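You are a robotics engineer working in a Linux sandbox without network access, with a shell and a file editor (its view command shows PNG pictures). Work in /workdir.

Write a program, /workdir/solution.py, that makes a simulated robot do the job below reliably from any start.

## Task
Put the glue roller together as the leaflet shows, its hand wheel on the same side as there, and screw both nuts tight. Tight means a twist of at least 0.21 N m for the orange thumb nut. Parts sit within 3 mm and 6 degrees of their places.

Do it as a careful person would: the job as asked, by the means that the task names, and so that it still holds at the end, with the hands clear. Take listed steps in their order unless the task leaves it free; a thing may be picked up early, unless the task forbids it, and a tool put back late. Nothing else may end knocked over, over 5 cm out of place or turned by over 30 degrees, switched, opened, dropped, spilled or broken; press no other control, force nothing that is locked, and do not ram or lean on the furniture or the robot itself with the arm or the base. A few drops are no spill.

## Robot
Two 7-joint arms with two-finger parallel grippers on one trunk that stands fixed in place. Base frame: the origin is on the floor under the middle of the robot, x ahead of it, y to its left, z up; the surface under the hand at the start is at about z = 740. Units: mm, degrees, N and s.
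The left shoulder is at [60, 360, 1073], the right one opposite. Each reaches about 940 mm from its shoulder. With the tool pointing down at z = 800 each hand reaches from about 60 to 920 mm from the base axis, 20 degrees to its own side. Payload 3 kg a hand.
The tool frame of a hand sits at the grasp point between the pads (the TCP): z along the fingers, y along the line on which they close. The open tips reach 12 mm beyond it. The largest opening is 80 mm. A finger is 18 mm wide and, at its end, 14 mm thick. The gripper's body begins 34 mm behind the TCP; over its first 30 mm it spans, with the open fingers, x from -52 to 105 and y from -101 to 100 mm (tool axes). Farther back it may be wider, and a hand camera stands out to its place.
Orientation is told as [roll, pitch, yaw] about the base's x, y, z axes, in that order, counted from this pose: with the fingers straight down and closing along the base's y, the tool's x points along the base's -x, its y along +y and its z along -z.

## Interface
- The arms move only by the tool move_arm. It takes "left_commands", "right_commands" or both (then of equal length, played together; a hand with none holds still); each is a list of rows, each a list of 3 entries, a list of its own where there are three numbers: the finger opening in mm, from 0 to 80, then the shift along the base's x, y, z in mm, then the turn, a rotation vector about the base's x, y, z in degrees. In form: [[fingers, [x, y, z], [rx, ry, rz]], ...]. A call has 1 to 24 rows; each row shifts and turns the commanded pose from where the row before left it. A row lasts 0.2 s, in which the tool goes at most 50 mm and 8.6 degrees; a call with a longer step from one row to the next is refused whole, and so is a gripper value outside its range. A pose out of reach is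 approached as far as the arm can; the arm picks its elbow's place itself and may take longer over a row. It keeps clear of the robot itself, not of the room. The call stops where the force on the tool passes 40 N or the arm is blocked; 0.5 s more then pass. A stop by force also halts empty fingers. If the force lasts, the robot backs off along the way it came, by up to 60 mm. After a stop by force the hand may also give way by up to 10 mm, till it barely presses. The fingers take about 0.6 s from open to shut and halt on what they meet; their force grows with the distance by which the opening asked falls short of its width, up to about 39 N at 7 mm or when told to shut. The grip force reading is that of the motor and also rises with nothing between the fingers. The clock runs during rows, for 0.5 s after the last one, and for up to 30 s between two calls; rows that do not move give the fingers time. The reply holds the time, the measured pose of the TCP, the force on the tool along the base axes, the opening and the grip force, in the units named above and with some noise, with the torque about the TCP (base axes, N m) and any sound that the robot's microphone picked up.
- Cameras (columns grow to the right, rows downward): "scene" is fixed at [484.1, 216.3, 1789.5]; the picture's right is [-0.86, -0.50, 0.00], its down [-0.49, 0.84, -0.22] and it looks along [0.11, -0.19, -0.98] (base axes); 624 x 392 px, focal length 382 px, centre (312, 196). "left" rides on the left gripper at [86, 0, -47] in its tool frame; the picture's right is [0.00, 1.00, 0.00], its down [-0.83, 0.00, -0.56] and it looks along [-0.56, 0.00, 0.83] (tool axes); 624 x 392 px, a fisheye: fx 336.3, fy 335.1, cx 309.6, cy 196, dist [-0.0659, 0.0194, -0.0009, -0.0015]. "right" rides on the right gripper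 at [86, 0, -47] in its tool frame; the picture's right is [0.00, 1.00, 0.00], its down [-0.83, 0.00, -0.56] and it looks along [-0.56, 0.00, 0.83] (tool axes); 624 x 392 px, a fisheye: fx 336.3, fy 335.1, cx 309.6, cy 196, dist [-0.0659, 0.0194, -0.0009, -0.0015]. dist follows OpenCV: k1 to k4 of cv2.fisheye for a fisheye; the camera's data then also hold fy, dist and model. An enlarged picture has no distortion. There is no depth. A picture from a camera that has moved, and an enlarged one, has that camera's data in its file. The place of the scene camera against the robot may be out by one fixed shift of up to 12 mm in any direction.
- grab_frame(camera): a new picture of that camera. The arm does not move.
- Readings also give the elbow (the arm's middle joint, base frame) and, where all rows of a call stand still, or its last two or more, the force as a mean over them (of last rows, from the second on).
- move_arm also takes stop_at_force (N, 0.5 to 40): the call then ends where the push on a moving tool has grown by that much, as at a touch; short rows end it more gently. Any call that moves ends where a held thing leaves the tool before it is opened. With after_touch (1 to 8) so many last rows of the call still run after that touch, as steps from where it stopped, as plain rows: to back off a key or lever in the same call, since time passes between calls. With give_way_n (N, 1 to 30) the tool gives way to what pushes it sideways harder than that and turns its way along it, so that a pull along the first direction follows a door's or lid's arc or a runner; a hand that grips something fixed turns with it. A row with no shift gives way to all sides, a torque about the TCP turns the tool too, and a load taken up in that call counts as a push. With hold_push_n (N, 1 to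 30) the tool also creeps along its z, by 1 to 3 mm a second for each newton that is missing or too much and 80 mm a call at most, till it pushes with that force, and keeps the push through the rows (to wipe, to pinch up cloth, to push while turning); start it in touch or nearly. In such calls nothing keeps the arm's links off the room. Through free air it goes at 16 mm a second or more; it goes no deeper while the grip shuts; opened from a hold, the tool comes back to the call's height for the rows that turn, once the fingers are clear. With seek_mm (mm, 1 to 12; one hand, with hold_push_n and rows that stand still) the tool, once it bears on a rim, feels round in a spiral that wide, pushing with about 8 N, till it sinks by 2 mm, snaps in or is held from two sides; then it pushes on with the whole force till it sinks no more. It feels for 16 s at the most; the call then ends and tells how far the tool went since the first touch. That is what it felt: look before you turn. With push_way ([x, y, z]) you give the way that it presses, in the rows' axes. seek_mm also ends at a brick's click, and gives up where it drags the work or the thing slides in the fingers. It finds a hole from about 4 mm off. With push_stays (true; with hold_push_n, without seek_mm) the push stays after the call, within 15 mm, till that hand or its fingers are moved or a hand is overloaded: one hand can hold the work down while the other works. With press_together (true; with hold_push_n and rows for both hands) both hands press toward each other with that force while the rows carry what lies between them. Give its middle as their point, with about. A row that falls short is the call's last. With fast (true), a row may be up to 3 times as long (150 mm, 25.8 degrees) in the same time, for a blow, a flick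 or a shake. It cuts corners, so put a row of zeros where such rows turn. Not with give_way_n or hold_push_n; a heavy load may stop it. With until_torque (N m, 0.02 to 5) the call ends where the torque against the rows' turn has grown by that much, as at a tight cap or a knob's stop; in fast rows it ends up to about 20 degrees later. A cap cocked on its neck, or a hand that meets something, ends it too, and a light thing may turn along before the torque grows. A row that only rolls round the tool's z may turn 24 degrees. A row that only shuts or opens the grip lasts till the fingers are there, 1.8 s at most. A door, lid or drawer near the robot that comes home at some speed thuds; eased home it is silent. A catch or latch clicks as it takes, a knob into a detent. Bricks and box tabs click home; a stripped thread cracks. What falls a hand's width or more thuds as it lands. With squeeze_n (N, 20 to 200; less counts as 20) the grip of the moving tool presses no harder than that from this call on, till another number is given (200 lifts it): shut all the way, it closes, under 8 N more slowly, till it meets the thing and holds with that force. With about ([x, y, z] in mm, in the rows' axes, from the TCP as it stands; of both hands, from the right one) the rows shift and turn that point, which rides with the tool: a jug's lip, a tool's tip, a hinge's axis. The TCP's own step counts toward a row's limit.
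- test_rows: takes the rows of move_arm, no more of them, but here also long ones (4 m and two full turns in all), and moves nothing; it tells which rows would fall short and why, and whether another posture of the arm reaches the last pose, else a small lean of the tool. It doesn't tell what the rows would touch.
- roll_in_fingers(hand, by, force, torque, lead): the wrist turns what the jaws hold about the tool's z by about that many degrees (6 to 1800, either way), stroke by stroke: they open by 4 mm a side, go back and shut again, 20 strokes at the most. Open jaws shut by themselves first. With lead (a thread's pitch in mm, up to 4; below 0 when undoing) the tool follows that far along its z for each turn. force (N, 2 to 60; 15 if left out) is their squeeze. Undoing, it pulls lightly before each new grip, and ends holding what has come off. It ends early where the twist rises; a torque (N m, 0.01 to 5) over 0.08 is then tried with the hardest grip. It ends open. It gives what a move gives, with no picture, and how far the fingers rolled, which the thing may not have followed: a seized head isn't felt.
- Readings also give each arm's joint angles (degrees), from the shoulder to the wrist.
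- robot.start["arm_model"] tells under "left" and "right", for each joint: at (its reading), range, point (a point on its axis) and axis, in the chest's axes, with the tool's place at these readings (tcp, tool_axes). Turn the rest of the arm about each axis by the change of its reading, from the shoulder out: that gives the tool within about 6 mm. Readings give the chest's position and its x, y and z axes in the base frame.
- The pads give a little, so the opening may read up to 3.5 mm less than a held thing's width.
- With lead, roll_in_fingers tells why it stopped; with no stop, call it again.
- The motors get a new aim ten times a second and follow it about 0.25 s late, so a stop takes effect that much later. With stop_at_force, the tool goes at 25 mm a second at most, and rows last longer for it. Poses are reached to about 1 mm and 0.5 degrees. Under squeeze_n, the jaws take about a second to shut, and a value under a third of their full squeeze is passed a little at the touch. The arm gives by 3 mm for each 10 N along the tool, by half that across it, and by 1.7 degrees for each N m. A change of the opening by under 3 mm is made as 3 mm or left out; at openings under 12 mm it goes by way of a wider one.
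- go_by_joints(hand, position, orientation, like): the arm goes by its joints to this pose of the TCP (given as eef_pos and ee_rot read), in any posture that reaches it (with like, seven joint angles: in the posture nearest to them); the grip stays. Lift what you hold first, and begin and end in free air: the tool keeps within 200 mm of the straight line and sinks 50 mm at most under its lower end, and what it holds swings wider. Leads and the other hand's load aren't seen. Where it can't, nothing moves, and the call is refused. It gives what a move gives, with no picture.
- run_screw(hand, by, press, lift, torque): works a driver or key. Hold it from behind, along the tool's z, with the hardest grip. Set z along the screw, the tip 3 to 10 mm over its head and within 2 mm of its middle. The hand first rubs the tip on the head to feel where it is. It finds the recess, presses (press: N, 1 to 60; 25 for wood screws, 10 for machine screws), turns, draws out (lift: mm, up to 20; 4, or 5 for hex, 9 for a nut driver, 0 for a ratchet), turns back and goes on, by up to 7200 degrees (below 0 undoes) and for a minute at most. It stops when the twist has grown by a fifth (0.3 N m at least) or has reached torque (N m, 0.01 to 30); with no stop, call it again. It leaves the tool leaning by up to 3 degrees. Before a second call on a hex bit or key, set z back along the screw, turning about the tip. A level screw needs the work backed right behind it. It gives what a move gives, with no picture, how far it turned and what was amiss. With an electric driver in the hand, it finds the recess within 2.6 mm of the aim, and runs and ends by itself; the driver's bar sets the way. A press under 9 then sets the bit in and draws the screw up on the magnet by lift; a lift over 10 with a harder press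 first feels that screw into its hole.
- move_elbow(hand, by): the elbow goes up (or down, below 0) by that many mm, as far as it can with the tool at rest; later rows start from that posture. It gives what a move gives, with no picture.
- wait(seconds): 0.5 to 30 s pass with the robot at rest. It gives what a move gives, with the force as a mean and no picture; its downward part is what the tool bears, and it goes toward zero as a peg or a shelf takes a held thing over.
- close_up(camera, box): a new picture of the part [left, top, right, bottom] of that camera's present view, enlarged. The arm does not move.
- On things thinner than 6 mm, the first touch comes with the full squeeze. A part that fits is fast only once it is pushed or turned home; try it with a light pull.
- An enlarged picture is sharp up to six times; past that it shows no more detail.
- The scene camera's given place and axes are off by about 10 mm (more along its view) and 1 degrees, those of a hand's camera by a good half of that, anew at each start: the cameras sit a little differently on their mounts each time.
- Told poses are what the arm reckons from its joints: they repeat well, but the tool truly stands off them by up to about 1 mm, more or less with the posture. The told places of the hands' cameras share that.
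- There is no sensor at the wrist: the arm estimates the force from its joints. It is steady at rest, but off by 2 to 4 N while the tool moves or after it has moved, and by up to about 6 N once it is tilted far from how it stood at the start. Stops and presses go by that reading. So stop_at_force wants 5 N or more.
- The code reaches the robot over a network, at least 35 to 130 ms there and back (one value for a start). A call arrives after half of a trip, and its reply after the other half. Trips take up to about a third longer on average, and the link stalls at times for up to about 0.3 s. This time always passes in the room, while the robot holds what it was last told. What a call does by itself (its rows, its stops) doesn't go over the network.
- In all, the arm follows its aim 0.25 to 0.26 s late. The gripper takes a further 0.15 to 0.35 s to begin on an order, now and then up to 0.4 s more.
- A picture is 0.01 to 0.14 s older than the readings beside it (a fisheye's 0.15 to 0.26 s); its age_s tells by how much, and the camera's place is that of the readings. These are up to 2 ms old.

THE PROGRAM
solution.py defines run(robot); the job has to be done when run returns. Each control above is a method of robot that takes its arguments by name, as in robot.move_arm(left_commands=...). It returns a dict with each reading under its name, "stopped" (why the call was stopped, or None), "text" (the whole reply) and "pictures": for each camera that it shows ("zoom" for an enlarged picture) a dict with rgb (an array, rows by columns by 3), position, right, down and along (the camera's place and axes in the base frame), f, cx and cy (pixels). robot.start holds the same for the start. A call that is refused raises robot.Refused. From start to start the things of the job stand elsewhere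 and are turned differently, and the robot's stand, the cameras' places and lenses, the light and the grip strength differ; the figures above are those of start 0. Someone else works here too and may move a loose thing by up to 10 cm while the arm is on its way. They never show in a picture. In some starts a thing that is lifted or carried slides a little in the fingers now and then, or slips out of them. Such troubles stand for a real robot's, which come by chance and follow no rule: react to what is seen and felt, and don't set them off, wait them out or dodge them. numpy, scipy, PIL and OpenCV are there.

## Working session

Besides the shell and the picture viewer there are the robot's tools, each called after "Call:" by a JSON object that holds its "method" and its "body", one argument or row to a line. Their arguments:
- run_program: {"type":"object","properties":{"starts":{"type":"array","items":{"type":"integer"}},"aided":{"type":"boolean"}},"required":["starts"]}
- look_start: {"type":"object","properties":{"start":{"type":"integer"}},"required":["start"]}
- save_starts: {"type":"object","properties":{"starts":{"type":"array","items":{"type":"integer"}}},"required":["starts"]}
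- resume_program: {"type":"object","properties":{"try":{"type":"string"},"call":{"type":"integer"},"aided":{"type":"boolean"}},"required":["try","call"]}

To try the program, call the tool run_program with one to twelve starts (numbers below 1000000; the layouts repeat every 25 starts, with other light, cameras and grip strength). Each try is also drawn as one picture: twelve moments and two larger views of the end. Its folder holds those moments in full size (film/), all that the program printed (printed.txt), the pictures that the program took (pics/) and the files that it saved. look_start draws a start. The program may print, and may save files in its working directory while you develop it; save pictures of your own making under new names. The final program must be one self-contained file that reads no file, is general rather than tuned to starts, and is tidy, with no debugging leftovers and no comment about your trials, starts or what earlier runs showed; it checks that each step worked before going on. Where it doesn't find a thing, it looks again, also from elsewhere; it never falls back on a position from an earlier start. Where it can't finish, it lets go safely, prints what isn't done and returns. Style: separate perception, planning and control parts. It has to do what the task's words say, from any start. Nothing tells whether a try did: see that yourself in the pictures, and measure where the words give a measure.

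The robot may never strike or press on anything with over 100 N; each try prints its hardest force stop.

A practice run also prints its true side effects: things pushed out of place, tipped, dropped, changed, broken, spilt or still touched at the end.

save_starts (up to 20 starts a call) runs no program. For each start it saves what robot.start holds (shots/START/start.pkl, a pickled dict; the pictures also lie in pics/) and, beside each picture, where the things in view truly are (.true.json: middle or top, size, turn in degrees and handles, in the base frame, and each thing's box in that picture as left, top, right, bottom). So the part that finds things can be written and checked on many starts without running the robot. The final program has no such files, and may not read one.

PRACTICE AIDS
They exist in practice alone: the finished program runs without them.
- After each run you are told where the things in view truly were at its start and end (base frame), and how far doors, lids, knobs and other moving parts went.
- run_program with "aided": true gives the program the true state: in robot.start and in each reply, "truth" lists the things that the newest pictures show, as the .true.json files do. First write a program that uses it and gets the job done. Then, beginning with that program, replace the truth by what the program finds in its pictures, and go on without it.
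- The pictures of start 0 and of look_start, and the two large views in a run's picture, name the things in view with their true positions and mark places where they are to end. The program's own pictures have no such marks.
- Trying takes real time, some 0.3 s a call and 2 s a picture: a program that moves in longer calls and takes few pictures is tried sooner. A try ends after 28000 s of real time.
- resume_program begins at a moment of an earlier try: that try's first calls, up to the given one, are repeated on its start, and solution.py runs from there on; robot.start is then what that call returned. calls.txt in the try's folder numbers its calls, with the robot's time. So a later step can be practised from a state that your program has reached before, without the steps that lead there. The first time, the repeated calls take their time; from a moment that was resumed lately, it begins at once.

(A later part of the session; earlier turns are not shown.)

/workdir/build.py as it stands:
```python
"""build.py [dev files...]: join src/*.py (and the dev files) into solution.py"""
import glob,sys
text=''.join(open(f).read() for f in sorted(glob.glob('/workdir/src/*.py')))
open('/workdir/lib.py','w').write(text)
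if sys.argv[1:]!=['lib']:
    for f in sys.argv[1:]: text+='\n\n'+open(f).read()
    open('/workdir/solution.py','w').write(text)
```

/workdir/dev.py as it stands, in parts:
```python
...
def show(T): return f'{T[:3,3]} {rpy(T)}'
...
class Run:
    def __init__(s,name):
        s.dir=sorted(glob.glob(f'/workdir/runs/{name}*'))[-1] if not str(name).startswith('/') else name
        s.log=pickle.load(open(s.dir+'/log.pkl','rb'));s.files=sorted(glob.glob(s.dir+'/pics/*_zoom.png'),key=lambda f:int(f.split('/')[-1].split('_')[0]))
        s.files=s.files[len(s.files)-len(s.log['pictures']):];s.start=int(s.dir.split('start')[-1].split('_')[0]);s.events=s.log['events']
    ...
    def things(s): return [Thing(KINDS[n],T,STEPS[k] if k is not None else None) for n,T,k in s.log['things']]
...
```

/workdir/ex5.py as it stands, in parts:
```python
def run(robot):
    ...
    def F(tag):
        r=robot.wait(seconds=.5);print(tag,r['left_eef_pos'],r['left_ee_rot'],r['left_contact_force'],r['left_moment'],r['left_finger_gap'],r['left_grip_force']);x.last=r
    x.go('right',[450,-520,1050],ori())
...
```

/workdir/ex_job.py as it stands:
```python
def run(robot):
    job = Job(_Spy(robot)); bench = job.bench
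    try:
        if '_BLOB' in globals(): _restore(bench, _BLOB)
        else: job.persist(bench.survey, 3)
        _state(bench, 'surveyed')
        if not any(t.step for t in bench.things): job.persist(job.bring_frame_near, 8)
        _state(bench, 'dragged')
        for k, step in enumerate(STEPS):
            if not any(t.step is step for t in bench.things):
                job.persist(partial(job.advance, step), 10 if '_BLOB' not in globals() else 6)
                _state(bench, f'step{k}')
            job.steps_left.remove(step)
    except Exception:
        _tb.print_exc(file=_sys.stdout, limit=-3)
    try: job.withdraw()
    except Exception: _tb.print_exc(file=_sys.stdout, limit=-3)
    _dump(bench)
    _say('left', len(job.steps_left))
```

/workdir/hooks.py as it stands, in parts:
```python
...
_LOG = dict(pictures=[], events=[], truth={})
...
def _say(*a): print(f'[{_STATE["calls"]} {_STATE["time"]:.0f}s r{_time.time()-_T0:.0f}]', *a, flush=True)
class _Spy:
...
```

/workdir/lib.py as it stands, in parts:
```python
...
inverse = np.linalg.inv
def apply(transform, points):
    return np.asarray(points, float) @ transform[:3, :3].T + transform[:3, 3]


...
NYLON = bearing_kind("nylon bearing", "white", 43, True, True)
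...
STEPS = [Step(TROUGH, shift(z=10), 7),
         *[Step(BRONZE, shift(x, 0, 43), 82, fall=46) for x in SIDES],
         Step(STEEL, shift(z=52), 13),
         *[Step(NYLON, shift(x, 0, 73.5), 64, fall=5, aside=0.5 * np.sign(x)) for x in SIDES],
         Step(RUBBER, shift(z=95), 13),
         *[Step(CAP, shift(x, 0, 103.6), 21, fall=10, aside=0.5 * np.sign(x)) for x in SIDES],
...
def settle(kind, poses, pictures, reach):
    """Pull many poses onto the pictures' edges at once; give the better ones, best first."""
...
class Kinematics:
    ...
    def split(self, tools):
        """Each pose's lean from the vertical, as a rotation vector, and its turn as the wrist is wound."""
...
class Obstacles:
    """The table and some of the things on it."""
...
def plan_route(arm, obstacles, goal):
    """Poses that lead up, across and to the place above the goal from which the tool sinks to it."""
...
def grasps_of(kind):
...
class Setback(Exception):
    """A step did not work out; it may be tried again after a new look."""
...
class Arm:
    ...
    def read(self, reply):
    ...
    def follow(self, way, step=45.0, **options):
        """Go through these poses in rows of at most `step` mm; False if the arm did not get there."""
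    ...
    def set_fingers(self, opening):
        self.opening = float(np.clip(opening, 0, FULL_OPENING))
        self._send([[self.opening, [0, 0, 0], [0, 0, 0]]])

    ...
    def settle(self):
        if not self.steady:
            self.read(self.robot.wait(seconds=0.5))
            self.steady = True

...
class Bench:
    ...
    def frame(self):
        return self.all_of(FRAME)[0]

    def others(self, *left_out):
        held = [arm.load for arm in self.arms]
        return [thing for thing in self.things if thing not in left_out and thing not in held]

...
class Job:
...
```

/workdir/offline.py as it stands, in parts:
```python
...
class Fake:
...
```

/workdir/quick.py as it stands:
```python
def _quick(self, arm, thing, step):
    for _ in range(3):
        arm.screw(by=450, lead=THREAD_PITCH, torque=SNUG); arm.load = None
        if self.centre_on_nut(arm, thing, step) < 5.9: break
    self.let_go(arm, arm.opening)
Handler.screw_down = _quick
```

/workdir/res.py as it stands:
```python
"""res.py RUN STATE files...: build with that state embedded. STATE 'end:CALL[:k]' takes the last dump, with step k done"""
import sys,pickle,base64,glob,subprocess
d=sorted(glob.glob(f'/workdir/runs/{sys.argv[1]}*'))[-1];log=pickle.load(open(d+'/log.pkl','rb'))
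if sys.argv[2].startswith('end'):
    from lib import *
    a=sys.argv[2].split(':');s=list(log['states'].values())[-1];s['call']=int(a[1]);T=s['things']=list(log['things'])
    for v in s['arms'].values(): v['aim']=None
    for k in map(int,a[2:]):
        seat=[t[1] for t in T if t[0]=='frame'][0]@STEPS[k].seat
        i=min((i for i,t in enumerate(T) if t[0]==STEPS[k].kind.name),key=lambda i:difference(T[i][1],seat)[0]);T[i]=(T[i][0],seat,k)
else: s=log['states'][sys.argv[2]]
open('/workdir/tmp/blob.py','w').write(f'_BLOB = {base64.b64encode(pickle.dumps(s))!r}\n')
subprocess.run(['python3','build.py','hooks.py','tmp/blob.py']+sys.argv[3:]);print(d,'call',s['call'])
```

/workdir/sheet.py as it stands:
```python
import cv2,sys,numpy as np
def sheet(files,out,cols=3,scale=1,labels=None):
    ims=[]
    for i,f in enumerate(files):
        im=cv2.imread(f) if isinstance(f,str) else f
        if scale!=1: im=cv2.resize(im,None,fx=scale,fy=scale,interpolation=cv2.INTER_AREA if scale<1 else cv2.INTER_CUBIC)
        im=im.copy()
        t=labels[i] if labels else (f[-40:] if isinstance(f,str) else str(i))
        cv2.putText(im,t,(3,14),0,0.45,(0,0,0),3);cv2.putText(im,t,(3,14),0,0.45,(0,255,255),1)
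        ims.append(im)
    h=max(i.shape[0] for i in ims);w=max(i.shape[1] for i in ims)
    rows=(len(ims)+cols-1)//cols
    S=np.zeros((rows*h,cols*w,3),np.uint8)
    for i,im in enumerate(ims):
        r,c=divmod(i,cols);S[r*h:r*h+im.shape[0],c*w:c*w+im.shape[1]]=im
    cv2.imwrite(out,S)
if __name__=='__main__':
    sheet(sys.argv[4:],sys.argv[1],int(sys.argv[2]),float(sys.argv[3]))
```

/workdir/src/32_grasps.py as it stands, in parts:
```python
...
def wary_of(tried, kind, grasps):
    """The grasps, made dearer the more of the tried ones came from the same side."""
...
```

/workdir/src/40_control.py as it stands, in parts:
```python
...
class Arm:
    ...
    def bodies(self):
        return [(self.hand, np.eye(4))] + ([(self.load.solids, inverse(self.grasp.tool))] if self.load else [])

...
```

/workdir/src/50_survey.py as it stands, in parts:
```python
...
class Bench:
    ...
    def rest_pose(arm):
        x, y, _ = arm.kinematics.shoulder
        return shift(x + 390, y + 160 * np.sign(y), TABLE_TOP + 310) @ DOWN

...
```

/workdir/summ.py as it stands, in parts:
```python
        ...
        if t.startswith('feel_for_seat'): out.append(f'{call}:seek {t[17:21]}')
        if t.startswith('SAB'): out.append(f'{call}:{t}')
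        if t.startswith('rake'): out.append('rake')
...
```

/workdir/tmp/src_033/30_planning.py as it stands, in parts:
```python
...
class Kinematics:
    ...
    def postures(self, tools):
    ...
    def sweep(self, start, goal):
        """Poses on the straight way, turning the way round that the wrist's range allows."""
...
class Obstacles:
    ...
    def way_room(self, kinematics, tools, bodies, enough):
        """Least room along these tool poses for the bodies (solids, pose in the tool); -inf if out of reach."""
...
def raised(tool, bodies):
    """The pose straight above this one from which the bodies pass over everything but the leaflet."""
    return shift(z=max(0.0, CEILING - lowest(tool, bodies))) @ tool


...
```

```bash
cd /workdir && cat > mksab.py <<'E'
"""mksab.py '1:0,1,2' '5:4,4,5' ... : write tmp/sab.py, which drops the parts of those steps over the frame"""
import sys,pickle
plan={}
for a in sys.argv[1:]:
    n,steps=a.split(':');s=pickle.load(open(f'/workdir/shots/{n}/start.pkl','rb'))
    plan[tuple(round(v) for v in s['left_eef_pos'])]=(int(n),[int(k) for k in steps.split(',')])
open('/workdir/tmp/sab.py','w').write(f'_PLAN = {plan!r}\n'+'''
import os
_SAB = dict(step=None, left=None, flag=False)
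_advance, _trav, _note0 = Job.advance, Bench._travel, _Spy._note
def _adv(self, step):
    if _SAB['left'] is None:
        here = np.array(self.bench.arms[0].robot.start['left_eef_pos'])
        n, _SAB['left'] = _PLAN[min(_PLAN, key=lambda k: np.linalg.norm(here - k))]
        _SAB['rng'] = np.random.default_rng([n, *_SAB['left']])
    _SAB['step'] = STEPS.index(step)
    return _advance(self, step)
def _sab(self, arm, goal):
    if arm.load and _SAB['step'] in (_SAB['left'] or ()) and _sys._getframe(2).f_code.co_name == 'line_up':
        _SAB['left'].remove(_SAB['step']); arm.aim = arm.tool
        way = plan_route(arm, Obstacles(self.others()), goal); back = max(0, _SAB['rng'].uniform(-20, 110))
        far = np.array([np.linalg.norm((w - way[-1])[:2, 3]) for w in way]); k = int(np.argmin(np.abs(far - back)))
        arm.follow(way[:k + 1], 35.0); _say('SAB', arm.load.kind.name, f'{far[k]:.0f} short', apply(inverse(self.frame.pose) @ arm.tool @ inverse(arm.grasp.tool), arm.load.kind.shape.centre).round())
        _SAB['flag'] = self; arm.set_fingers(min(arm.gap + 9, 80)); arm.settle(); arm.set_fingers(0)
        raise Setback('sabotage')
    return _trav(self, arm, goal)
def _note(s, r):
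    for t in r.get('truth', []) or []:
        if _SAB['flag'] and 'frame' not in t['name'] and not any(n == t['name'] and np.abs(np.subtract(c, t['centre'])).max() < 3 for n, c in _LOG['truth']):
            _say('TRUTH', t['name'], t['centre'], 'in frame', apply(inverse(_SAB['flag'].frame.pose), np.array(t['centre'])).round(), 'tilt', t['tilt'], t['foot_top_z'])
    _note0(s, r)
Job.advance, Bench._travel, _Spy._note = _adv, _sab, _note
''')
E
python3 mksab.py 1:0,0,1,2,3,3,6 5:4,4,5,5,6,7 6:9,9,10,10,11,12,13 10:7,7,8,8,9,10 23:11,11,12,12,13,13 24:1,1,2,2,4,5 && sed -i "s/if t.startswith('SAB')/if t.startswith('TRUTH') and out and ':SAB' in ''.join(out[-2:]): out.append('@'+t.split('in frame ')[1].split(' [')[0])\n        if t.startswith('SAB')/" summ.py && python3 build.py hooks.py quick.py tmp/sab.py ex_job.py && python3 -c "import ast;ast.parse(open('solution.py').read())" && ./py - <<'E'
from lib import *
g=grasps_of(NYLON);import time;t=time.time()
a=wary_of([],NYLON,g);b=wary_of([g[0],g[0]],NYLON,g);print(len(g),time.time()-t,sum(x.cost!=y.cost for x,y in zip(a,g)),sum(x.cost!=y.cost for x,y in zip(b,g)))
E
```

```text
1422 0.026247739791870117 0 72
```

Call:
{"method": "run_program", "body": {
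  "starts": [1,5,6,10,23,24],
  "aided": true
}}

```text
start 1: the program ran to its end; ended at 1991 s after 1190 calls; force stops 0; side effects: gr low0 was dropped, not set down; gr presser was dropped, not set down; gr drum was dropped, not set down; picture: runs/035_start1/film.png
truly, at the start (base frame, mm): glue roller frame middle [770.0, -49.0, 804.0], turned -178.0 degrees; glue trough middle [569.0, 241.0, 763.0], turned 126.0 degrees; steel glue roller middle [785.0, 236.0, 778.0], turned -91.0 degrees; rubber pressure roller middle [698.0, 249.0, 772.0], turned -91.0 degrees; bronze bottom bearing middle [746.0, -209.0, 757.0], turned 6.0 degrees; tall nylon bearing middle [801.0, -151.0, 766.0], turned -35.0 degrees; blue cap bearing middle [846.0, -310.0, 754.0], turned -106.0 degrees; bridge bar middle [839.0, -375.0, 752.0], turned 110.0 degrees; bronze bottom bearing middle [829.0, -246.0, 757.0], turned 42.0 degrees; tall nylon bearing middle [787.0, -325.0, 769.0], turned 67.0 degrees; blue cap bearing middle [628.0, -378.0, 757.0], turned -136.0 degrees; bridge bar middle [746.0, -389.0, 752.0], turned -59.0 degrees; feed table middle [578.0, -239.0, 760.0], turned 30.0 degrees; orange thumb nut middle [568.0, -371.0, 749.0], turned -54.0 degrees; orange thumb nut middle [576.0, -424.0, 749.0], turned 96.0 degrees; roller board middle [695.0, 239.0, 761.0], turned -91.0 degrees
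truly, at the end (base frame, mm): glue roller frame middle [683.0, -24.0, 804.0], turned 150.0 degrees; glue trough middle [675.0, -40.0, 765.0], turned 151.0 degrees; steel glue roller middle [663.0, -33.0, 792.0], turned 150.0 degrees; rubber pressure roller middle [675.0, -40.0, 835.0], turned -30.0 degrees; bronze bottom bearing middle [612.0, -4.0, 783.0], turned 150.0 degrees; tall nylon bearing middle [612.0, -4.0, 813.0], turned -30.0 degrees; blue cap bearing middle [612.0, -4.0, 844.0], turned 150.0 degrees; bridge bar middle [612.0, -4.0, 857.0], turned 150.0 degrees; bronze bottom bearing middle [737.0, -76.0, 783.0], turned -30.0 degrees; tall nylon bearing middle [738.0, -75.0, 813.0], turned -30.0 degrees; blue cap bearing middle [737.0, -75.0, 844.0], turned 150.0 degrees; bridge bar middle [737.0, -76.0, 857.0], turned -30.0 degrees; feed table middle [578.0, -239.0, 760.0], turned 30.0 degrees; orange thumb nut middle [602.0, -22.0, 874.0], turned 22.0 degrees; orange thumb nut middle [727.0, -93.0, 874.0], turned 14.0 degrees; roller board middle [695.0, 240.0, 761.0], turned -91.0 degrees

start 5: the program ran to its end; ended at 1871 s after 1070 calls; force stops 0; side effects: none; picture: runs/035_start5/film.png
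truly, at the start (base frame, mm): glue roller frame middle [740.0, -16.0, 804.0], turned -114.0 degrees; glue trough middle [552.0, 198.0, 761.0], turned -107.0 degrees; steel glue roller middle [862.0, 283.0, 769.0], turned 6.0 degrees; rubber pressure roller middle [702.0, 264.0, 772.0], turned -89.0 degrees; bronze bottom bearing middle [738.0, -218.0, 757.0], turned -162.0 degrees; tall nylon bearing middle [845.0, -179.0, 753.0], turned 2.0 degrees; blue cap bearing middle [781.0, -323.0, 757.0], turned -90.0 degrees; bridge bar middle [698.0, -322.0, 752.0], turned -90.0 degrees; bronze bottom bearing middle [750.0, -385.0, 757.0], turned 10.0 degrees; tall nylon bearing middle [781.0, -261.0, 769.0], turned -90.0 degrees; blue cap bearing middle [681.0, -366.0, 757.0], turned 165.0 degrees; bridge bar middle [850.0, -309.0, 744.0], turned 0.0 degrees; feed table middle [618.0, -263.0, 760.0], turned 2.0 degrees; orange thumb nut middle [623.0, -341.0, 756.0], turned 89.0 degrees; orange thumb nut middle [575.0, -422.0, 753.0], turned 150.0 degrees; roller board middle [700.0, 254.0, 761.0], turned -89.0 degrees
truly, at the end (base frame, mm): glue roller frame middle [664.0, -25.0, 804.0], turned -82.0 degrees; glue trough middle [681.0, -24.0, 765.0], turned -82.0 degrees; steel glue roller middle [684.0, -35.0, 792.0], turned -82.0 degrees; rubber pressure roller middle [682.0, -22.0, 835.0], turned -82.0 degrees; bronze bottom bearing middle [672.0, 49.0, 783.0], turned 98.0 degrees; tall nylon bearing middle [672.0, 49.0, 813.0], turned 98.0 degrees; blue cap bearing middle [692.0, -94.0, 844.0], turned -82.0 degrees; bridge bar middle [672.0, 49.0, 857.0], turned 98.0 degrees; bronze bottom bearing middle [692.0, -94.0, 783.0], turned -82.0 degrees; tall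 nylon bearing middle [692.0, -94.0, 813.0], turned -82.0 degrees; blue cap bearing middle [672.0, 49.0, 844.0], turned -82.0 degrees; bridge bar middle [692.0, -93.0, 857.0], turned -82.0 degrees; feed table middle [625.0, -31.0, 817.0], turned -82.0 degrees; orange thumb nut middle [692.0, 51.0, 874.0], turned 110.0 degrees; orange thumb nut middle [712.0, -91.0, 874.0], turned 84.0 degrees

start 6: the program ran to its end; ended at 2076 s after 1204 calls; force stops 0; side effects: none; picture: runs/035_start6/film.png
truly, at the start (base frame, mm): glue roller frame middle [742.0, 84.0, 804.0], turned -63.0 degrees; glue trough middle [542.0, 348.0, 760.0], turned 97.0 degrees; steel glue roller middle [785.0, 351.0, 778.0], turned -90.0 degrees; rubber pressure roller middle [697.0, 364.0, 772.0], turned -90.0 degrees; bronze bottom bearing middle [737.0, -349.0, 749.0], turned -178.0 degrees; tall nylon bearing middle [846.0, -86.0, 766.0], turned 127.0 degrees; blue cap bearing middle [558.0, -283.0, 749.0], turned -79.0 degrees; bridge bar middle [713.0, -221.0, 752.0], turned -90.0 degrees; bronze bottom bearing middle [564.0, -222.0, 752.0], turned -170.0 degrees; tall nylon bearing middle [783.0, -190.0, 769.0], turned 56.0 degrees; blue cap bearing middle [858.0, -264.0, 749.0], turned 83.0 degrees; bridge bar middle [687.0, -266.0, 752.0], turned -121.0 degrees; feed table middle [567.0, -88.0, 759.0], turned 62.0 degrees; orange thumb nut middle [804.0, -285.0, 756.0], turned 145.0 degrees; orange thumb nut middle [735.0, -180.0, 756.0], turned 84.0 degrees; roller board middle [695.0, 354.0, 761.0], turned -90.0 degrees
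truly, at the end (base frame, mm): glue roller frame middle [675.0, 84.0, 804.0], turned -54.0 degrees; glue trough middle [691.0, 94.0, 765.0], turned 126.0 degrees; steel glue roller middle [697.0, 85.0, 792.0], turned -54.0 degrees; rubber pressure roller middle [690.0, 94.0, 835.0], turned -54.0 degrees; bronze bottom bearing middle [648.0, 153.0, 783.0], turned 126.0 degrees; tall nylon bearing middle [732.0, 36.0, 813.0], turned -54.0 degrees; blue cap bearing middle [648.0, 154.0, 844.0], turned 126.0 degrees; bridge bar middle [732.0, 36.0, 857.0], turned 126.0 degrees; bronze bottom bearing middle [733.0, 36.0, 783.0], turned 126.0 degrees; tall nylon bearing middle [648.0, 153.0, 813.0], turned 126.0 degrees; blue cap bearing middle [732.0, 36.0, 844.0], turned 126.0 degrees; bridge bar middle [648.0, 153.0, 857.0], turned 126.0 degrees; feed table middle [567.0, -88.0, 759.0], turned 62.0 degrees; orange thumb nut middle [747.0, -229.0, 756.0], turned 105.0 degrees; orange thumb nut middle [675.0, -155.0, 756.0], turned 165.0 degrees; roller board middle [695.0, 354.0, 761.0], turned -90.0 degrees

start 10: the program ran to its end; ended at 2232 s after 1261 calls; force stops 0; side effects: none; picture: runs/035_start10/film.png
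truly, at the start (base frame, mm): glue roller frame middle [746.0, -38.0, 804.0], turned -93.0 degrees; glue trough middle [621.0, 350.0, 763.0], turned -135.0 degrees; steel glue roller middle [805.0, 252.0, 778.0], turned -94.0 degrees; rubber pressure roller middle [718.0, 270.0, 772.0], turned -94.0 degrees; bronze bottom bearing middle [684.0, -249.0, 757.0], turned 119.0 degrees; tall nylon bearing middle [857.0, -61.0, 761.0], turned 43.0 degrees; blue cap bearing middle [857.0, -248.0, 750.0], turned 4.0 degrees; bridge bar middle [729.0, -322.0, 752.0], turned -123.0 degrees; bronze bottom bearing middle [566.0, -344.0, 753.0], turned -167.0 degrees; tall nylon bearing middle [778.0, -247.0, 769.0], turned -143.0 degrees; blue cap bearing middle [878.0, -353.0, 749.0], turned 76.0 degrees; bridge bar middle [713.0, -383.0, 752.0], turned -90.0 degrees; feed table middle [620.0, -228.0, 760.0], turned -90.0 degrees; orange thumb nut middle [620.0, -330.0, 756.0], turned -90.0 degrees; orange thumb nut middle [597.0, -423.0, 752.0], turned -16.0 degrees; roller board middle [715.0, 260.0, 761.0], turned -94.0 degrees
truly, at the end (base frame, mm): glue roller frame middle [675.0, -8.0, 804.0], turned -62.0 degrees; glue trough middle [692.0, 0.0, 765.0], turned -62.0 degrees; steel glue roller middle [697.0, -11.0, 792.0], turned -61.0 degrees; rubber pressure roller middle [691.0, -1.0, 835.0], turned -62.0 degrees; bronze bottom bearing middle [656.0, 64.0, 783.0], turned -61.0 degrees; tall nylon bearing middle [725.0, -63.0, 813.0], turned 119.0 degrees; blue cap bearing middle [653.0, 69.0, 858.0], turned -59.0 degrees; bridge bar middle [729.0, -322.0, 752.0], turned -123.0 degrees; bronze bottom bearing middle [726.0, -63.0, 783.0], turned -61.0 degrees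; tall nylon bearing middle [656.0, 64.0, 813.0], turned 119.0 degrees; blue cap bearing middle [660.0, 47.0, 853.0], turned 113.0 degrees; bridge bar middle [713.0, -383.0, 752.0], turned -90.0 degrees; feed table middle [620.0, -228.0, 760.0], turned -90.0 degrees; orange thumb nut middle [620.0, -330.0, 756.0], turned -90.0 degrees; orange thumb nut middle [597.0, -423.0, 752.0], turned -16.0 degrees

start 23: the program ran to its end; ended at 2721 s after 1590 calls; force stops 0; side effects: gr nut0 on the floor; picture: runs/035_start23/film.png
truly, at the start (base frame, mm): glue roller frame middle [774.0, -14.0, 804.0], turned -78.0 degrees; glue trough middle [611.0, 223.0, 763.0], turned 115.0 degrees; steel glue roller middle [860.0, 277.0, 769.0], turned -21.0 degrees; rubber pressure roller middle [705.0, 259.0, 772.0], turned -88.0 degrees; bronze bottom bearing middle [756.0, -422.0, 755.0], turned 45.0 degrees; tall nylon bearing middle [810.0, -133.0, 755.0], turned -71.0 degrees; blue cap bearing middle [869.0, -313.0, 749.0], turned 91.0 degrees; bridge bar middle [756.0, -259.0, 752.0], turned 6.0 degrees; bronze bottom bearing middle [713.0, -318.0, 757.0], turned 5.0 degrees; tall nylon bearing middle [887.0, -366.0, 761.0], turned -92.0 degrees; blue cap bearing middle [833.0, -249.0, 757.0], turned 159.0 degrees; bridge bar middle [681.0, -374.0, 752.0], turned -77.0 degrees; feed table middle [628.0, -197.0, 760.0], turned 101.0 degrees; orange thumb nut middle [587.0, -328.0, 756.0], turned 167.0 degrees; orange thumb nut middle [557.0, -414.0, 748.0], turned -65.0 degrees; roller board middle [704.0, 249.0, 761.0], turned -88.0 degrees
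truly, at the end (base frame, mm): glue roller frame middle [679.0, -17.0, 804.0], turned -54.0 degrees; glue trough middle [694.0, -6.0, 765.0], turned 126.0 degrees; steel glue roller middle [701.0, -16.0, 792.0], turned -54.0 degrees; rubber pressure roller middle [694.0, -6.0, 835.0], turned -54.0 degrees; bronze bottom bearing middle [736.0, -64.0, 783.0], turned 126.0 degrees; tall nylon bearing middle [736.0, -65.0, 813.0], turned -54.0 degrees; blue cap bearing middle [736.0, -65.0, 844.0], turned 126.0 degrees; bridge bar middle [651.0, 52.0, 857.0], turned -54.0 degrees; bronze bottom bearing middle [651.0, 52.0, 783.0], turned -54.0 degrees; tall nylon bearing middle [651.0, 53.0, 813.0], turned -54.0 degrees; blue cap bearing middle [651.0, 52.0, 844.0], turned 126.0 degrees; bridge bar middle [736.0, -65.0, 857.0], turned -54.0 degrees; feed table middle [628.0, -197.0, 760.0], turned 101.0 degrees; orange thumb nut middle [-330.0, -904.0, 8.0], turned 132.0 degrees; orange thumb nut middle [668.0, 64.0, 874.0], turned 58.0 degrees

start 24: the program ran to its end; ended at 3930 s after 2278 calls; force stops 0; side effects: none; picture: runs/035_start24/film.png
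truly, at the start (base frame, mm): glue roller frame middle [738.0, 30.0, 804.0], turned -90.0 degrees; glue trough middle [579.0, 331.0, 763.0], turned -148.0 degrees; steel glue roller middle [792.0, 297.0, 778.0], turned -94.0 degrees; rubber pressure roller middle [705.0, 315.0, 772.0], turned -94.0 degrees; bronze bottom bearing middle [793.0, -397.0, 749.0], turned -90.0 degrees; tall nylon bearing middle [838.0, -19.0, 761.0], turned -169.0 degrees; blue cap bearing middle [866.0, -253.0, 749.0], turned 42.0 degrees; bridge bar middle [801.0, -264.0, 752.0], turned -151.0 degrees; bronze bottom bearing middle [539.0, -258.0, 749.0], turned -120.0 degrees; tall nylon bearing middle [846.0, -324.0, 766.0], turned -89.0 degrees; blue cap bearing middle [739.0, -291.0, 757.0], turned -139.0 degrees; bridge bar middle [690.0, -358.0, 752.0], turned 97.0 degrees; feed table middle [590.0, -140.0, 760.0], turned 43.0 degrees; orange thumb nut middle [651.0, -244.0, 756.0], turned 117.0 degrees; orange thumb nut middle [617.0, -313.0, 756.0], turned -129.0 degrees; roller board middle [703.0, 305.0, 761.0], turned -94.0 degrees
truly, at the end (base frame, mm): glue roller frame middle [670.0, 25.0, 804.0], turned -60.0 degrees; glue trough middle [687.0, 34.0, 765.0], turned -61.0 degrees; steel glue roller middle [792.0, 297.0, 778.0], turned -94.0 degrees; rubber pressure roller middle [705.0, 315.0, 772.0], turned -94.0 degrees; bronze bottom bearing middle [650.0, 97.0, 783.0], turned -60.0 degrees; tall nylon bearing middle [838.0, -19.0, 761.0], turned -169.0 degrees; blue cap bearing middle [866.0, -253.0, 749.0], turned 42.0 degrees; bridge bar middle [801.0, -264.0, 752.0], turned -151.0 degrees; bronze bottom bearing middle [650.0, 97.0, 801.0], turned 120.0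 degrees; tall nylon bearing middle [846.0, -324.0, 766.0], turned -89.0 degrees; blue cap bearing middle [739.0, -291.0, 757.0], turned -139.0 degrees; bridge bar middle [690.0, -358.0, 752.0], turned 97.0 degrees; feed table middle [590.0, -140.0, 760.0], turned 43.0 degrees; orange thumb nut middle [651.0, -244.0, 756.0], turned 117.0 degrees; orange thumb nut middle [617.0, -313.0, 756.0], turned -129.0 degrees
```

```bash
cd /workdir && python3 summ.py 035 | sed 's/ ; [0-9]*:!sabotage\.//g; s/the thumb nut met something above its place/NUTMET/g; s/| low.*//' | cut -c1-1900
```

```text
035_start1 calls 1190 real 1970 step12 | drag ; drag ; 203:SAB glue trough 99 short [ 77. -63. 177.] ; @[191. -99.  22.] tilt 172 ; @[189. -96.  21.] tilt 174 ; 244:down(glue trough) ; 277:SAB glue trough 75 short [ 48. -54. 170.] ; @[ 82. -82.  49.] tilt 45 ; 359:SAB bronze bearing 89 short [-122.   75.  164.] ; @[-120.   68.   15.] tilt 20 ; 431:SAB bronze bearing 67 short [  8.  23. 167.] ; @[  15. -100.   15.] tilt 159 ; @[   6. -108.    9.] tilt 180 ; 473:down(bronze bearing) ; 504:down(bronze bearing) ; 537:STOPPED move_arm stopped in row 4 (left hand): the held thing left the tool; the commanded pose is now the mea ; 537:!the left arm was stopped on its way: stopped in row 4 (left hand): the held thing left the tool; the commanded pose is now the measured one. ; 609:SAB steel roller 56 short [ 19. -54. 180.] ; @[  30. -121.   23.] tilt 179 ; 655:SAB steel roller 73 short [ 24. -73. 179.] ; @[  17. -194.   36.] tilt 98 ; 761:down(nylon bearing) ; 822:SAB rubber roller 73 short [ 31. -66. 173.] ; @[   3. -119.   24.] tilt 160 ; 1011:lineup5(bridge bar) ; 1013:stuck bridge bar 15.9/17.4 ; 1070:down(thumb nut) ; 1072:STOPPED move_arm stopped in row 16 (right hand): the held thing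 left the tool; the commanded pose is now the m ; 1103:down(thumb nut) ; 1136:down(thumb nut) ; 1187:!no free way leads there. ; 1187:!no free way leads there. ; 1187:!no free way leads there. ; 1187:!no free way leads there. ; 1187:!no free way leads there. ; 1187:!no free way leads there. ; 1187:!no free way leads there. ; 1187:!no free way leads there. ; 1187:!no free way leads there. ; 1187:!no free way leads there. ; !!<run_path>.Hopeless: too many tries ; 1187:!no free way leads there. ; left 1 
035_start5 calls 1070 real 1656 step13 | drag ; 216:stuck glue trough 2.3/6.9 ; 217:STOPPED move_arm stopped in row 3 (right hand): it sank and bears again, or is held from two sides; the comman ; 217:TEXT the right tool went since the first touch: [-1.0, -2.4, -1.7] ; 217:seek 1.9  ; 266:STOPPED move_arm stopped in row 12 (right hand): the held thing left the tool; the commanded pose is now the m ; 266:!the right arm was stopped on its way: stopped in row 12 (right hand): the held thing left the tool; the commanded pose is now the measured one. ; 370:SAB nylon bearing 94 short [ 20.  18. 176.] ; @[-26. 136.  10.] tilt 90 ; 413:down(nylon bearing) ; 413:!there is no room to put the nylon bearing down. ; 414:down(nylon bearing) ; 460:SAB nylon bearing 94 short [ 19.   3. 176.] ; @[ 20. 145.  10.] tilt 90 ; @[-30. 144.  10.] tilt 90 ; 494:!the nylon bearing is not where it was. ; 522:!there is no way to take the nylon bearing. ; 562:down(nylon bearing) ; 595:down(nylon bearing) ; 595:!there is no room to put the nylon bearing down. ; 595:down(nylon bearing) ; 673:down(nylon bearing) ; 706:SAB nylon bearing 0 short [ 71.   1. 176.] ; @[72.  1. 73.] tilt 180 ; 743:SAB rubber roller 0 short [ -0.  -0. 173.] ; @[-0. -0. 95.] tilt 8 ; 778:SAB blue cap 0 short [-72.   1. 163.] ; @[-72.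  -1. 104.] tilt 0 ; 813:STOPPED move_arm stopped in row 11 (right hand): the held thing left the tool; the commanded pose is now the m ; 813:!the right arm was stopped on its way: stopped in row 11 (right hand): the held thing left the tool; the commanded pose is now the measured one. ; 914:STOPPED move_arm stopped in row 4 (right hand): the held thing left the tool; the commanded pose is now the me ; 916:!the bridge bar did not come up. ; left 0 
035_start6 calls 1204 real 1746 step10 | drag ; drag ; 326:down(bronze bearing) ; 328:STOPPED move_arm stopped in row 23 (left hand): the held thing left the tool; the commanded pose is now the me ; 331:stuck bronze bearing 13.3/15.0 ; 460:down(nylon bearing) ; 616:STOPPED move_arm stopped in row 13 (right hand): the held thing left the tool; the commanded pose is now the m ; 616:SAB bridge bar 100 short [ 86. -76. 160.] ; @[ 291. -214.   17.] tilt 0 ; 660:SAB bridge bar 74 short [ -8. -37. 159.] ; @[ 14. -74.  14.] tilt 180 ; 738:down(bridge bar) ; 773:SAB bridge bar 40 short [ 90. -35. 160.] ; @[119. -31.  10.] tilt 13 ; 815:!the fingers did not close on the bridge bar. ; 864:SAB bridge bar 0 short [ 72.   0. 159.] ; @[ 73.  -1. 117.] tilt 0 ; 897:down(thumb nut) ; 931:down(thumb nut) ; 962:down(thumb nut) ; 993:down(thumb nut) ; 1027:down(thumb nut) ; 1062:down(thumb nut) ; 1095:down(thumb nut) ; 1126:down(thumb nut) ; 1158:down(thumb nut) ; 1190:down(thumb nut) ; !!<run_path>.Hopeless: too many tries ; left 3 
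035_start10 calls 1261 real 1693 step6 | drag ; 258:down(bronze bearing) ; 389:down(nylon bearing) ; 480:SAB blue cap 25 short [-47.  -0. 163.] ; @[-54.  -6. 112.] tilt 54 ; 679:down(blue cap) ; 679:!there is no room to put the blue cap down. ; 680:down(blue cap) ; 861:down(blue cap) ; 1040:SAB blue cap 0 short [-72.   0. 164.] ; @[-80.  -2. 118.] tilt 32 ; 1060:UNSEATED blue cap ; !!<run_path>.Hopeless: the blue cap is nowhere to be seen ; left 7 
035_start23 calls 1590 real 2235 step11 | drag ; drag ; drag ; 420:!the nylon bearing is not where it was. ; 456:down(nylon bearing) ; 487:down(nylon bearing) ; 700:SAB thumb nut 47 short [-39. -15. 163.] ; @[ -22. -324. -113.] tilt 76 ; @[   64. -1347.  -721.] tilt 89 ; 917:SAB thumb nut 98 short [ -7. -54. 164.] ; @[ -7. -54.  18.] tilt 0 ; rake ; !!<run_path>.Hopeless: the thumb nut is nowhere to be seen ; left 2 
035_start24 calls 2278 real 2761 step0 | drag ; drag ; drag ; drag ; drag ; 330:SAB bronze bearing 25 short [-56. -18. 165.] ; @[-38. -41.  22.] tilt 106 ; 380:SAB bronze bearing 0 short [-72.  -0. 164.] ; @[-73.   0. 114.] tilt 41 ; 403:UNSEATED bronze bearing ; 611:down(bronze bearing) ; 857:!the bronze bearing met something above its place. ; 858:down(bronze bearing) ; 1111:!the bronze bearing met something above its place. ; 1112:down(bronze bearing) ; 1341:!the bronze bearing met something above its place. ; 1342:down(bronze bearing) ; 1562:lineup6(bronze bearing) ; 1565:stuck bronze bearing 20.3/36.0 ; 1579:stuck bronze bearing 18.4/36.3 ; 1590:stuck bronze bearing 18.3/35.9 ; 1605:stuck bronze bearing 18.6/36.4 ; 1605:!the bronze bearing sticks on its way in. ; 1607:down(bronze bearing) ; 1865:UNSEATED bronze bearing ; 2044:down(bronze bearing) ; 2275:UNSEATED bronze bearing ; !!<run_path>.Hopeless: too many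 tries ; left 13 
```

```bash
cd /workdir && awk '/STATE step12/{f=1} f{print; n++} n>6{exit}' runs/035_start1/log.txt | cut -c1-200; tail -3 runs/035_start1/moves.txt | cut -c1-250; sed -n 1,59p src/30_planning.py; cat offline.py | head -60
```

```text
[1187 1986s r1721] STATE step12
[1187 1986s r1721] take feed table [ 578.7 -239.   760.4] left w12 tcp[-27.    0.   23.8] lean 8 open 30 cost 0.8+0.8
Setback: no free way leads there.
Setback: no free way leads there.
Setback: no free way leads there.
Setback: no free way leads there.
Setback: no free way leads there.
1186 r 1 [0 0 0] [0 0 0] open 43 {} | at [601.6 -21.7 883.5] lag [-0.6  0.  -0.1] [0.  0.1 0. ] F [-1.9 -2.9  2.1] M [ 0.4 -0.3 -0.1] -0.08 gap 43.3 q [ 48  30 -18 107  13  45 114] 
1187 r 9 [ 0.  0. 40.] [0. 0. 0.] open 43 {'stop_at_force': 12.0} | at [601.2 -21.8 923.9] lag [-1.  -0.1  0.3] [0.  0.1 0. ] F [-1.2 -2.3  0.5] M [ 0.3 -0.2 -0.1] -0.15 gap 43.3 q [ 49  26 -19 106  11  49 115] 
1188 l 1 [0 0 0] [0 0 0] open 30 {} | at [ 449.9  519.7 1049.3] lag [-0.2 -0.4 -0.7] [-0.   0.  -0.2] F [-0.5  0.5 -1.8] M [-0.1 -0.   0.1] 0.15 gap 30.4 q [ -3 -22 -18 144  -8  57 -16] 


# ======================================================================================
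# Planning: reach, free room, routes and viewpoints
# ======================================================================================
DOWN = turn(EY, 180)
CEILING = TABLE_TOP + 155
TRAVEL_ROOM = 12.0


@dataclass(eq=False)
class Postures:
    """For each tool pose: its cost (inf if out of reach), the wrist's turn, and balls round the forearm."""
    cost: np.ndarray
    twist: np.ndarray
    bearing: np.ndarray
    balls: np.ndarray


class Kinematics:
    """An arm with its elbow up, measured from the robot's model of it."""

    def __init__(self, model, chest):
        points, axes = apply(chest, model["point"]), np.array(model["axis"]) @ chest[:3, :3].T
        tool = chest @ pose(model["tcp"], np.array(model["tool_axes"]).T)
        self.shoulder, elbow, wrist = points[0], points[3], points[4]
        self.upper, self.fore = np.linalg.norm(elbow - self.shoulder), np.linalg.norm(wrist - elbow)
        self.droop = np.arccos(abs(unit(wrist - elbow) @ axes[4]))
        x, y, z = -apply(inverse(tool), wrist)
        self.back, self.aside = z, np.hypot(x, y)
        turns = np.sign(axes[6] @ tool[:3, 2]) * (np.array(model["range"][6]) - model["at"][6])
        self.mid_twist, self.free_twist = turns.mean() - np.degrees(np.arctan2(y, x)), np.ptp(turns) / 2 - 14

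    def postures(self, tools):
        tools = np.asarray(tools)
        along = tools[..., :3, 2]
        hub = tools[..., :3, 3] - self.back * along
        forearm = unit(unit(hub - self.shoulder) - 0.6 * EZ)
        for _ in range(6):
            outward = unit(forearm - (forearm * along).sum(-1, keepdims=True) * along)
            line = hub - self.aside * outward - self.shoulder
            length = np.linalg.norm(line, axis=-1, keepdims=True)
            inner = (self.fore ** 2 + length ** 2 - self.upper ** 2) / (2 * self.fore * length)
            slope = np.arcsin(line[..., 2:] / length) - np.arccos(np.clip(inner, -1, 1)) - self.droop
            forearm = unit(line * (1, 1, 0)) * np.cos(slope) + EZ * np.sin(slope)
        sideways = np.cross(along, outward)
        twist = np.degrees(np.arctan2((tools[..., :3, 0] * sideways).sum(-1), (tools[..., :3, 0] * outward).sum(-1)))
        twist = wrap(twist - self.mid_twist)
        stretch = length[..., 0] / (self.upper + self.fore)
        bend = np.degrees(np.arccos(np.clip((forearm * along).sum(-1), -1, 1)))
        forward = (outward * line).sum(-1) > 0
        cost = (np.maximum(stretch - 0.94, 0) / 0.04) ** 2 + (np.maximum(35 - bend, 0) / 15) ** 2 + (
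            np.maximum(np.abs(twist) - self.free_twist + 25, 0) / 25) ** 2
        able = (stretch < 0.99) & (stretch > 0.33) & (bend > 14) & forward & (np.abs(twist) < self.free_twist)
        wrist = self.shoulder + line
        balls = [wrist - back * forearm + side * sideways for back in (0, 90, 180) for side in (-75, 0, 75)]
        return Postures(np.where(able, cost, np.inf), twist + self.mid_twist,
                        np.degrees(np.arctan2(line[..., 1], line[..., 0])), np.stack(balls, -2))

from dev import *
import warnings;warnings.simplefilter("ignore")
class Fake:
    def __init__(s,n): s.start=pickle.load(open(f'/workdir/shots/{n%25}/start.pkl','rb'))
def bench_of(name):
    r=Run(name);b=Bench(Fake(r.start));b.things=[Thing(KINDS[n],T) for n,T,k in r.log.get('first',r.log['things'])]
    if name=='010_start5': b.things=[t for t in b.things if not (t.kind is BAR and np.linalg.norm(t.centre[:2]-(845,-179))<40)]
    for t in b.things:
        if t.kind is TROUGH and t.pose[2,2]<0: t.pose=t.pose@shift(z=29.7)@turn(EX,180)
    for t in b.all_of(*PARTS): t.pose=Obstacles(b.others(t)).rested(t.kind,t.pose)
    return b
def gs(t):
    g=t.grasp;ang=angle_between(g.tool[:3,2],-EZ)
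    return f'{t.arm.side[0]} cost {t.cost:.1f} (g{g.cost:.1f} t{t.take.cost:.1f} l{t.leave.cost:.1f}) w{g.width:.0f} ang {ang:.0f} tcp {g.tool[:3,3].round(0)} lean {angle_between(t.take.tool[:3,2],-EZ):.0f}/{angle_between(t.leave.tool[:3,2],-EZ):.0f} open {t.take.opening-g.width:.0f}/{t.leave.opening-g.width:.0f} fall {t.leave.fall:.0f}'
def play(b,verbose=True):
    say=print if verbose else lambda *a:None
    left,right=b.arms;out=[]
    for _ in range(5):
        t0=time.time();d=Dragging(b.frame,b.others(b.frame),right,left);s=flat(b.frame.pose)
        say('frame',s,'short',d.shortfall(s).round(),'awk',d.awkwardness(s).round(),'margin',d.margin(s).round())
        p=d.plan()
        if not p: break
        say('  pull',p[0].side,p[1].tool[:3,3],len(p[3])*10-10,f'{time.time()-t0:.1f}s');b.set_frame(p[3][-1]);out.append(f'pull{len(p[3])*10-10}')
    out.append(f'short {d.shortfall(s):.0f} awk {d.awkwardness(s):.0f}')
    for step in STEPS:
        for leg in range(4):
            t0=time.time();loose=[t for t in b.all_of(step.kind) if not t.step]
            plans=[(plan_transfer(b.arms,grasps_of(step.kind),lying_site(t,b.others(t)),seat_site(step,b.frame,b.others(t))),t) for t in loose]
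            plans=[p for p in plans if p[0]]
            if plans:
                p,t=min(plans,key=lambda p:p[0].cost);say(step.kind.name[:8],t.centre.round(),gs(p),f'{time.time()-t0:.1f}s');t.step=step;t.pose=p.leave.rest
                if p.cost>9: out.append(f'{step.kind.name[:4]} {p.cost:.0f}')
                break
            t=loose[0];p=next(filter(None,(plan_transfer(b.arms,grasps_of(step.kind),lying_site(t,b.others(t)),site) for site in resting_sites(t.kind,ways_to_rest(t.kind),b.others(t),b.nearest_arm(t.centre).kinematics.shoulder))),None)
            if not p: say('!!! NO PLAN',step.kind.name,show(t.pose));out.append('NO '+step.kind.name);t.step=step;t.pose=b.frame.pose@step.seat;break
            say(' stage',step.kind.name[:8],t.centre.round(),gs(p),show(p.leave.rest),f'{time.time()-t0:.1f}s');t.pose=p.leave.rest;out.append('stage '+step.kind.name[:5])
    return out
if __name__=='__main__':
    print({k.name:len(grasps_of(k)) for k in KINDS.values() if k.grips})
    for a in sys.argv[1:]: print(a,play(bench_of(a),len(sys.argv)<4))
```

```bash
cd /workdir && cat > tmp/t.py <<'E'
from offline import *
r=Run('035_start1');b=Bench(Fake(1));b.things=r.things();s=r.log['states']['step12']
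arm=b.arms[1];arm.aim=arm.tool=s['arms']['right']['aim'];arm.gap=43
K=arm.kinematics;print(show(arm.aim),K.mid_twist,K.free_twist)
ob=Obstacles(b.others());goal=b.rest_pose(arm);bodies=arm.bodies()
first,last=raised(arm.aim,bodies),raised(goal,bodies)
print([ob.way_room(K,[e],bodies,12) for e in (first,last)])
way=[raised(t,bodies) for t in K.sweep(first,last)];p=K.postures(way)
print(p.cost,p.twist,[round(ob.way_room(K,[w],bodies,12)) if np.isfinite(c) else None for w,c in zip(way,p.cost)])
print(plan_route(arm,ob,goal) is None)
E
./py tmp/t.py; grep -h -B3 "no free way" runs/027_start5/log.txt runs/028_start9/log.txt | cut -c1-200
```

```text
[383 647s r536]   best nylon bearing p[98] 0.76 seen 0.96 tint 0.97 [ 757.6 -240.1  798. ] [-45.2 -90.   15.2] n1 moved [0.  0.2 0.7] [ 0.3  0.  -0.1]
[383 647s r536] pick_up -> gap 35.7 F[ 1.  -0.7  1.1] M[ 0.3  0.1 -0. ] tcp[11.5  0.2 12.2] [-0.3 60.1 -0.1] x[0. 0. 1.]
[383 647s r536] put_down nylon bearing
Setback: no free way leads there.
[384 648s r537] put_down nylon bearing
Setback: no free way leads there.
[384 648s r537] put_down nylon bearing
Setback: no free way leads there.
[384 648s r537] put_down nylon bearing
Setback: no free way leads there.
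[384 648s r537] put_down nylon bearing
Setback: no free way leads there.
[384 648s r537] put_down nylon bearing
Setback: no free way leads there.
[384 648s r537] put_down nylon bearing
Setback: no free way leads there.
[384 648s r537] put_down nylon bearing
Setback: no free way leads there.
[384 648s r537] put_down nylon bearing
Setback: no free way leads there.
--
    raise Hopeless("too many tries")
<run_path>.Hopeless: too many tries
[384 648s r537] put_down nylon bearing
Setback: no free way leads there.
--
[733 1300s r1070] centre_on_nut -> 4.9
[735 1304s r1072] STATE step12
[735 1304s r1073] take feed table [ 649.4 -256.4  760. ] right w12 tcp[-27.   -2.8  23.8] lean 20 open 30 cost 0.8+2.5
Setback: no free way leads there.Traceback (most recent call last):
  File "/workdir/tmp/t.py", line 2, in <module>
    r=Run('035_start1');b=Bench(Fake(1));b.things=r.things();s=r.log['states']['step12']
                                                               ~~~~~~~~~~~~~~~^^^^^^^^^^
KeyError: 'step12'
```

```bash
cd /workdir && sed -i "s|s.dir=sorted(glob.glob(f'/workdir/runs/{name}\*'))\[-1\]|s.dir=(glob.glob(f'/workdir/runs/{name}') or sorted(glob.glob(f'/workdir/runs/{name}*')))[-1]|" dev.py && sed -i "s|d=sorted(glob.glob(f'/workdir/runs/{sys.argv\[1\]}\*'))\[-1\]|d=(glob.glob(f'/workdir/runs/{sys.argv[1]}') or sorted(glob.glob(f'/workdir/runs/{sys.argv[1]}*')))[-1]|" res.py && ./py tmp/t.py; sed -n 1,12p runs/035_start1/log.txt >/dev/null
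```

```text
[602.16 -21.7  923.6 ] [180.    -0.    89.89] -224.99130229591492 150.0
[-inf, 12.0]
[ inf  inf  inf 0.6  0.29 0.09 0.   0.   0.   0.   0.   0.   0.   0.   0.   0.   0.   0.   0.   0.   0.   0.  ] [ -63.46  -69.07  -74.77  -80.57  -86.46  -92.46  -98.56 -104.78 -111.11 -117.56 -124.12 -130.8  -137.6  -144.51 -151.52 -158.63 -165.81 -173.05 -180.35 -187.67 -194.99
 -202.31] [None, None, None, 12, 12, 12, 12, 12, 12, 12, 12, 12, 12, 12, 12, 12, 12, 12, 12, 12, 12, 12]
True
```

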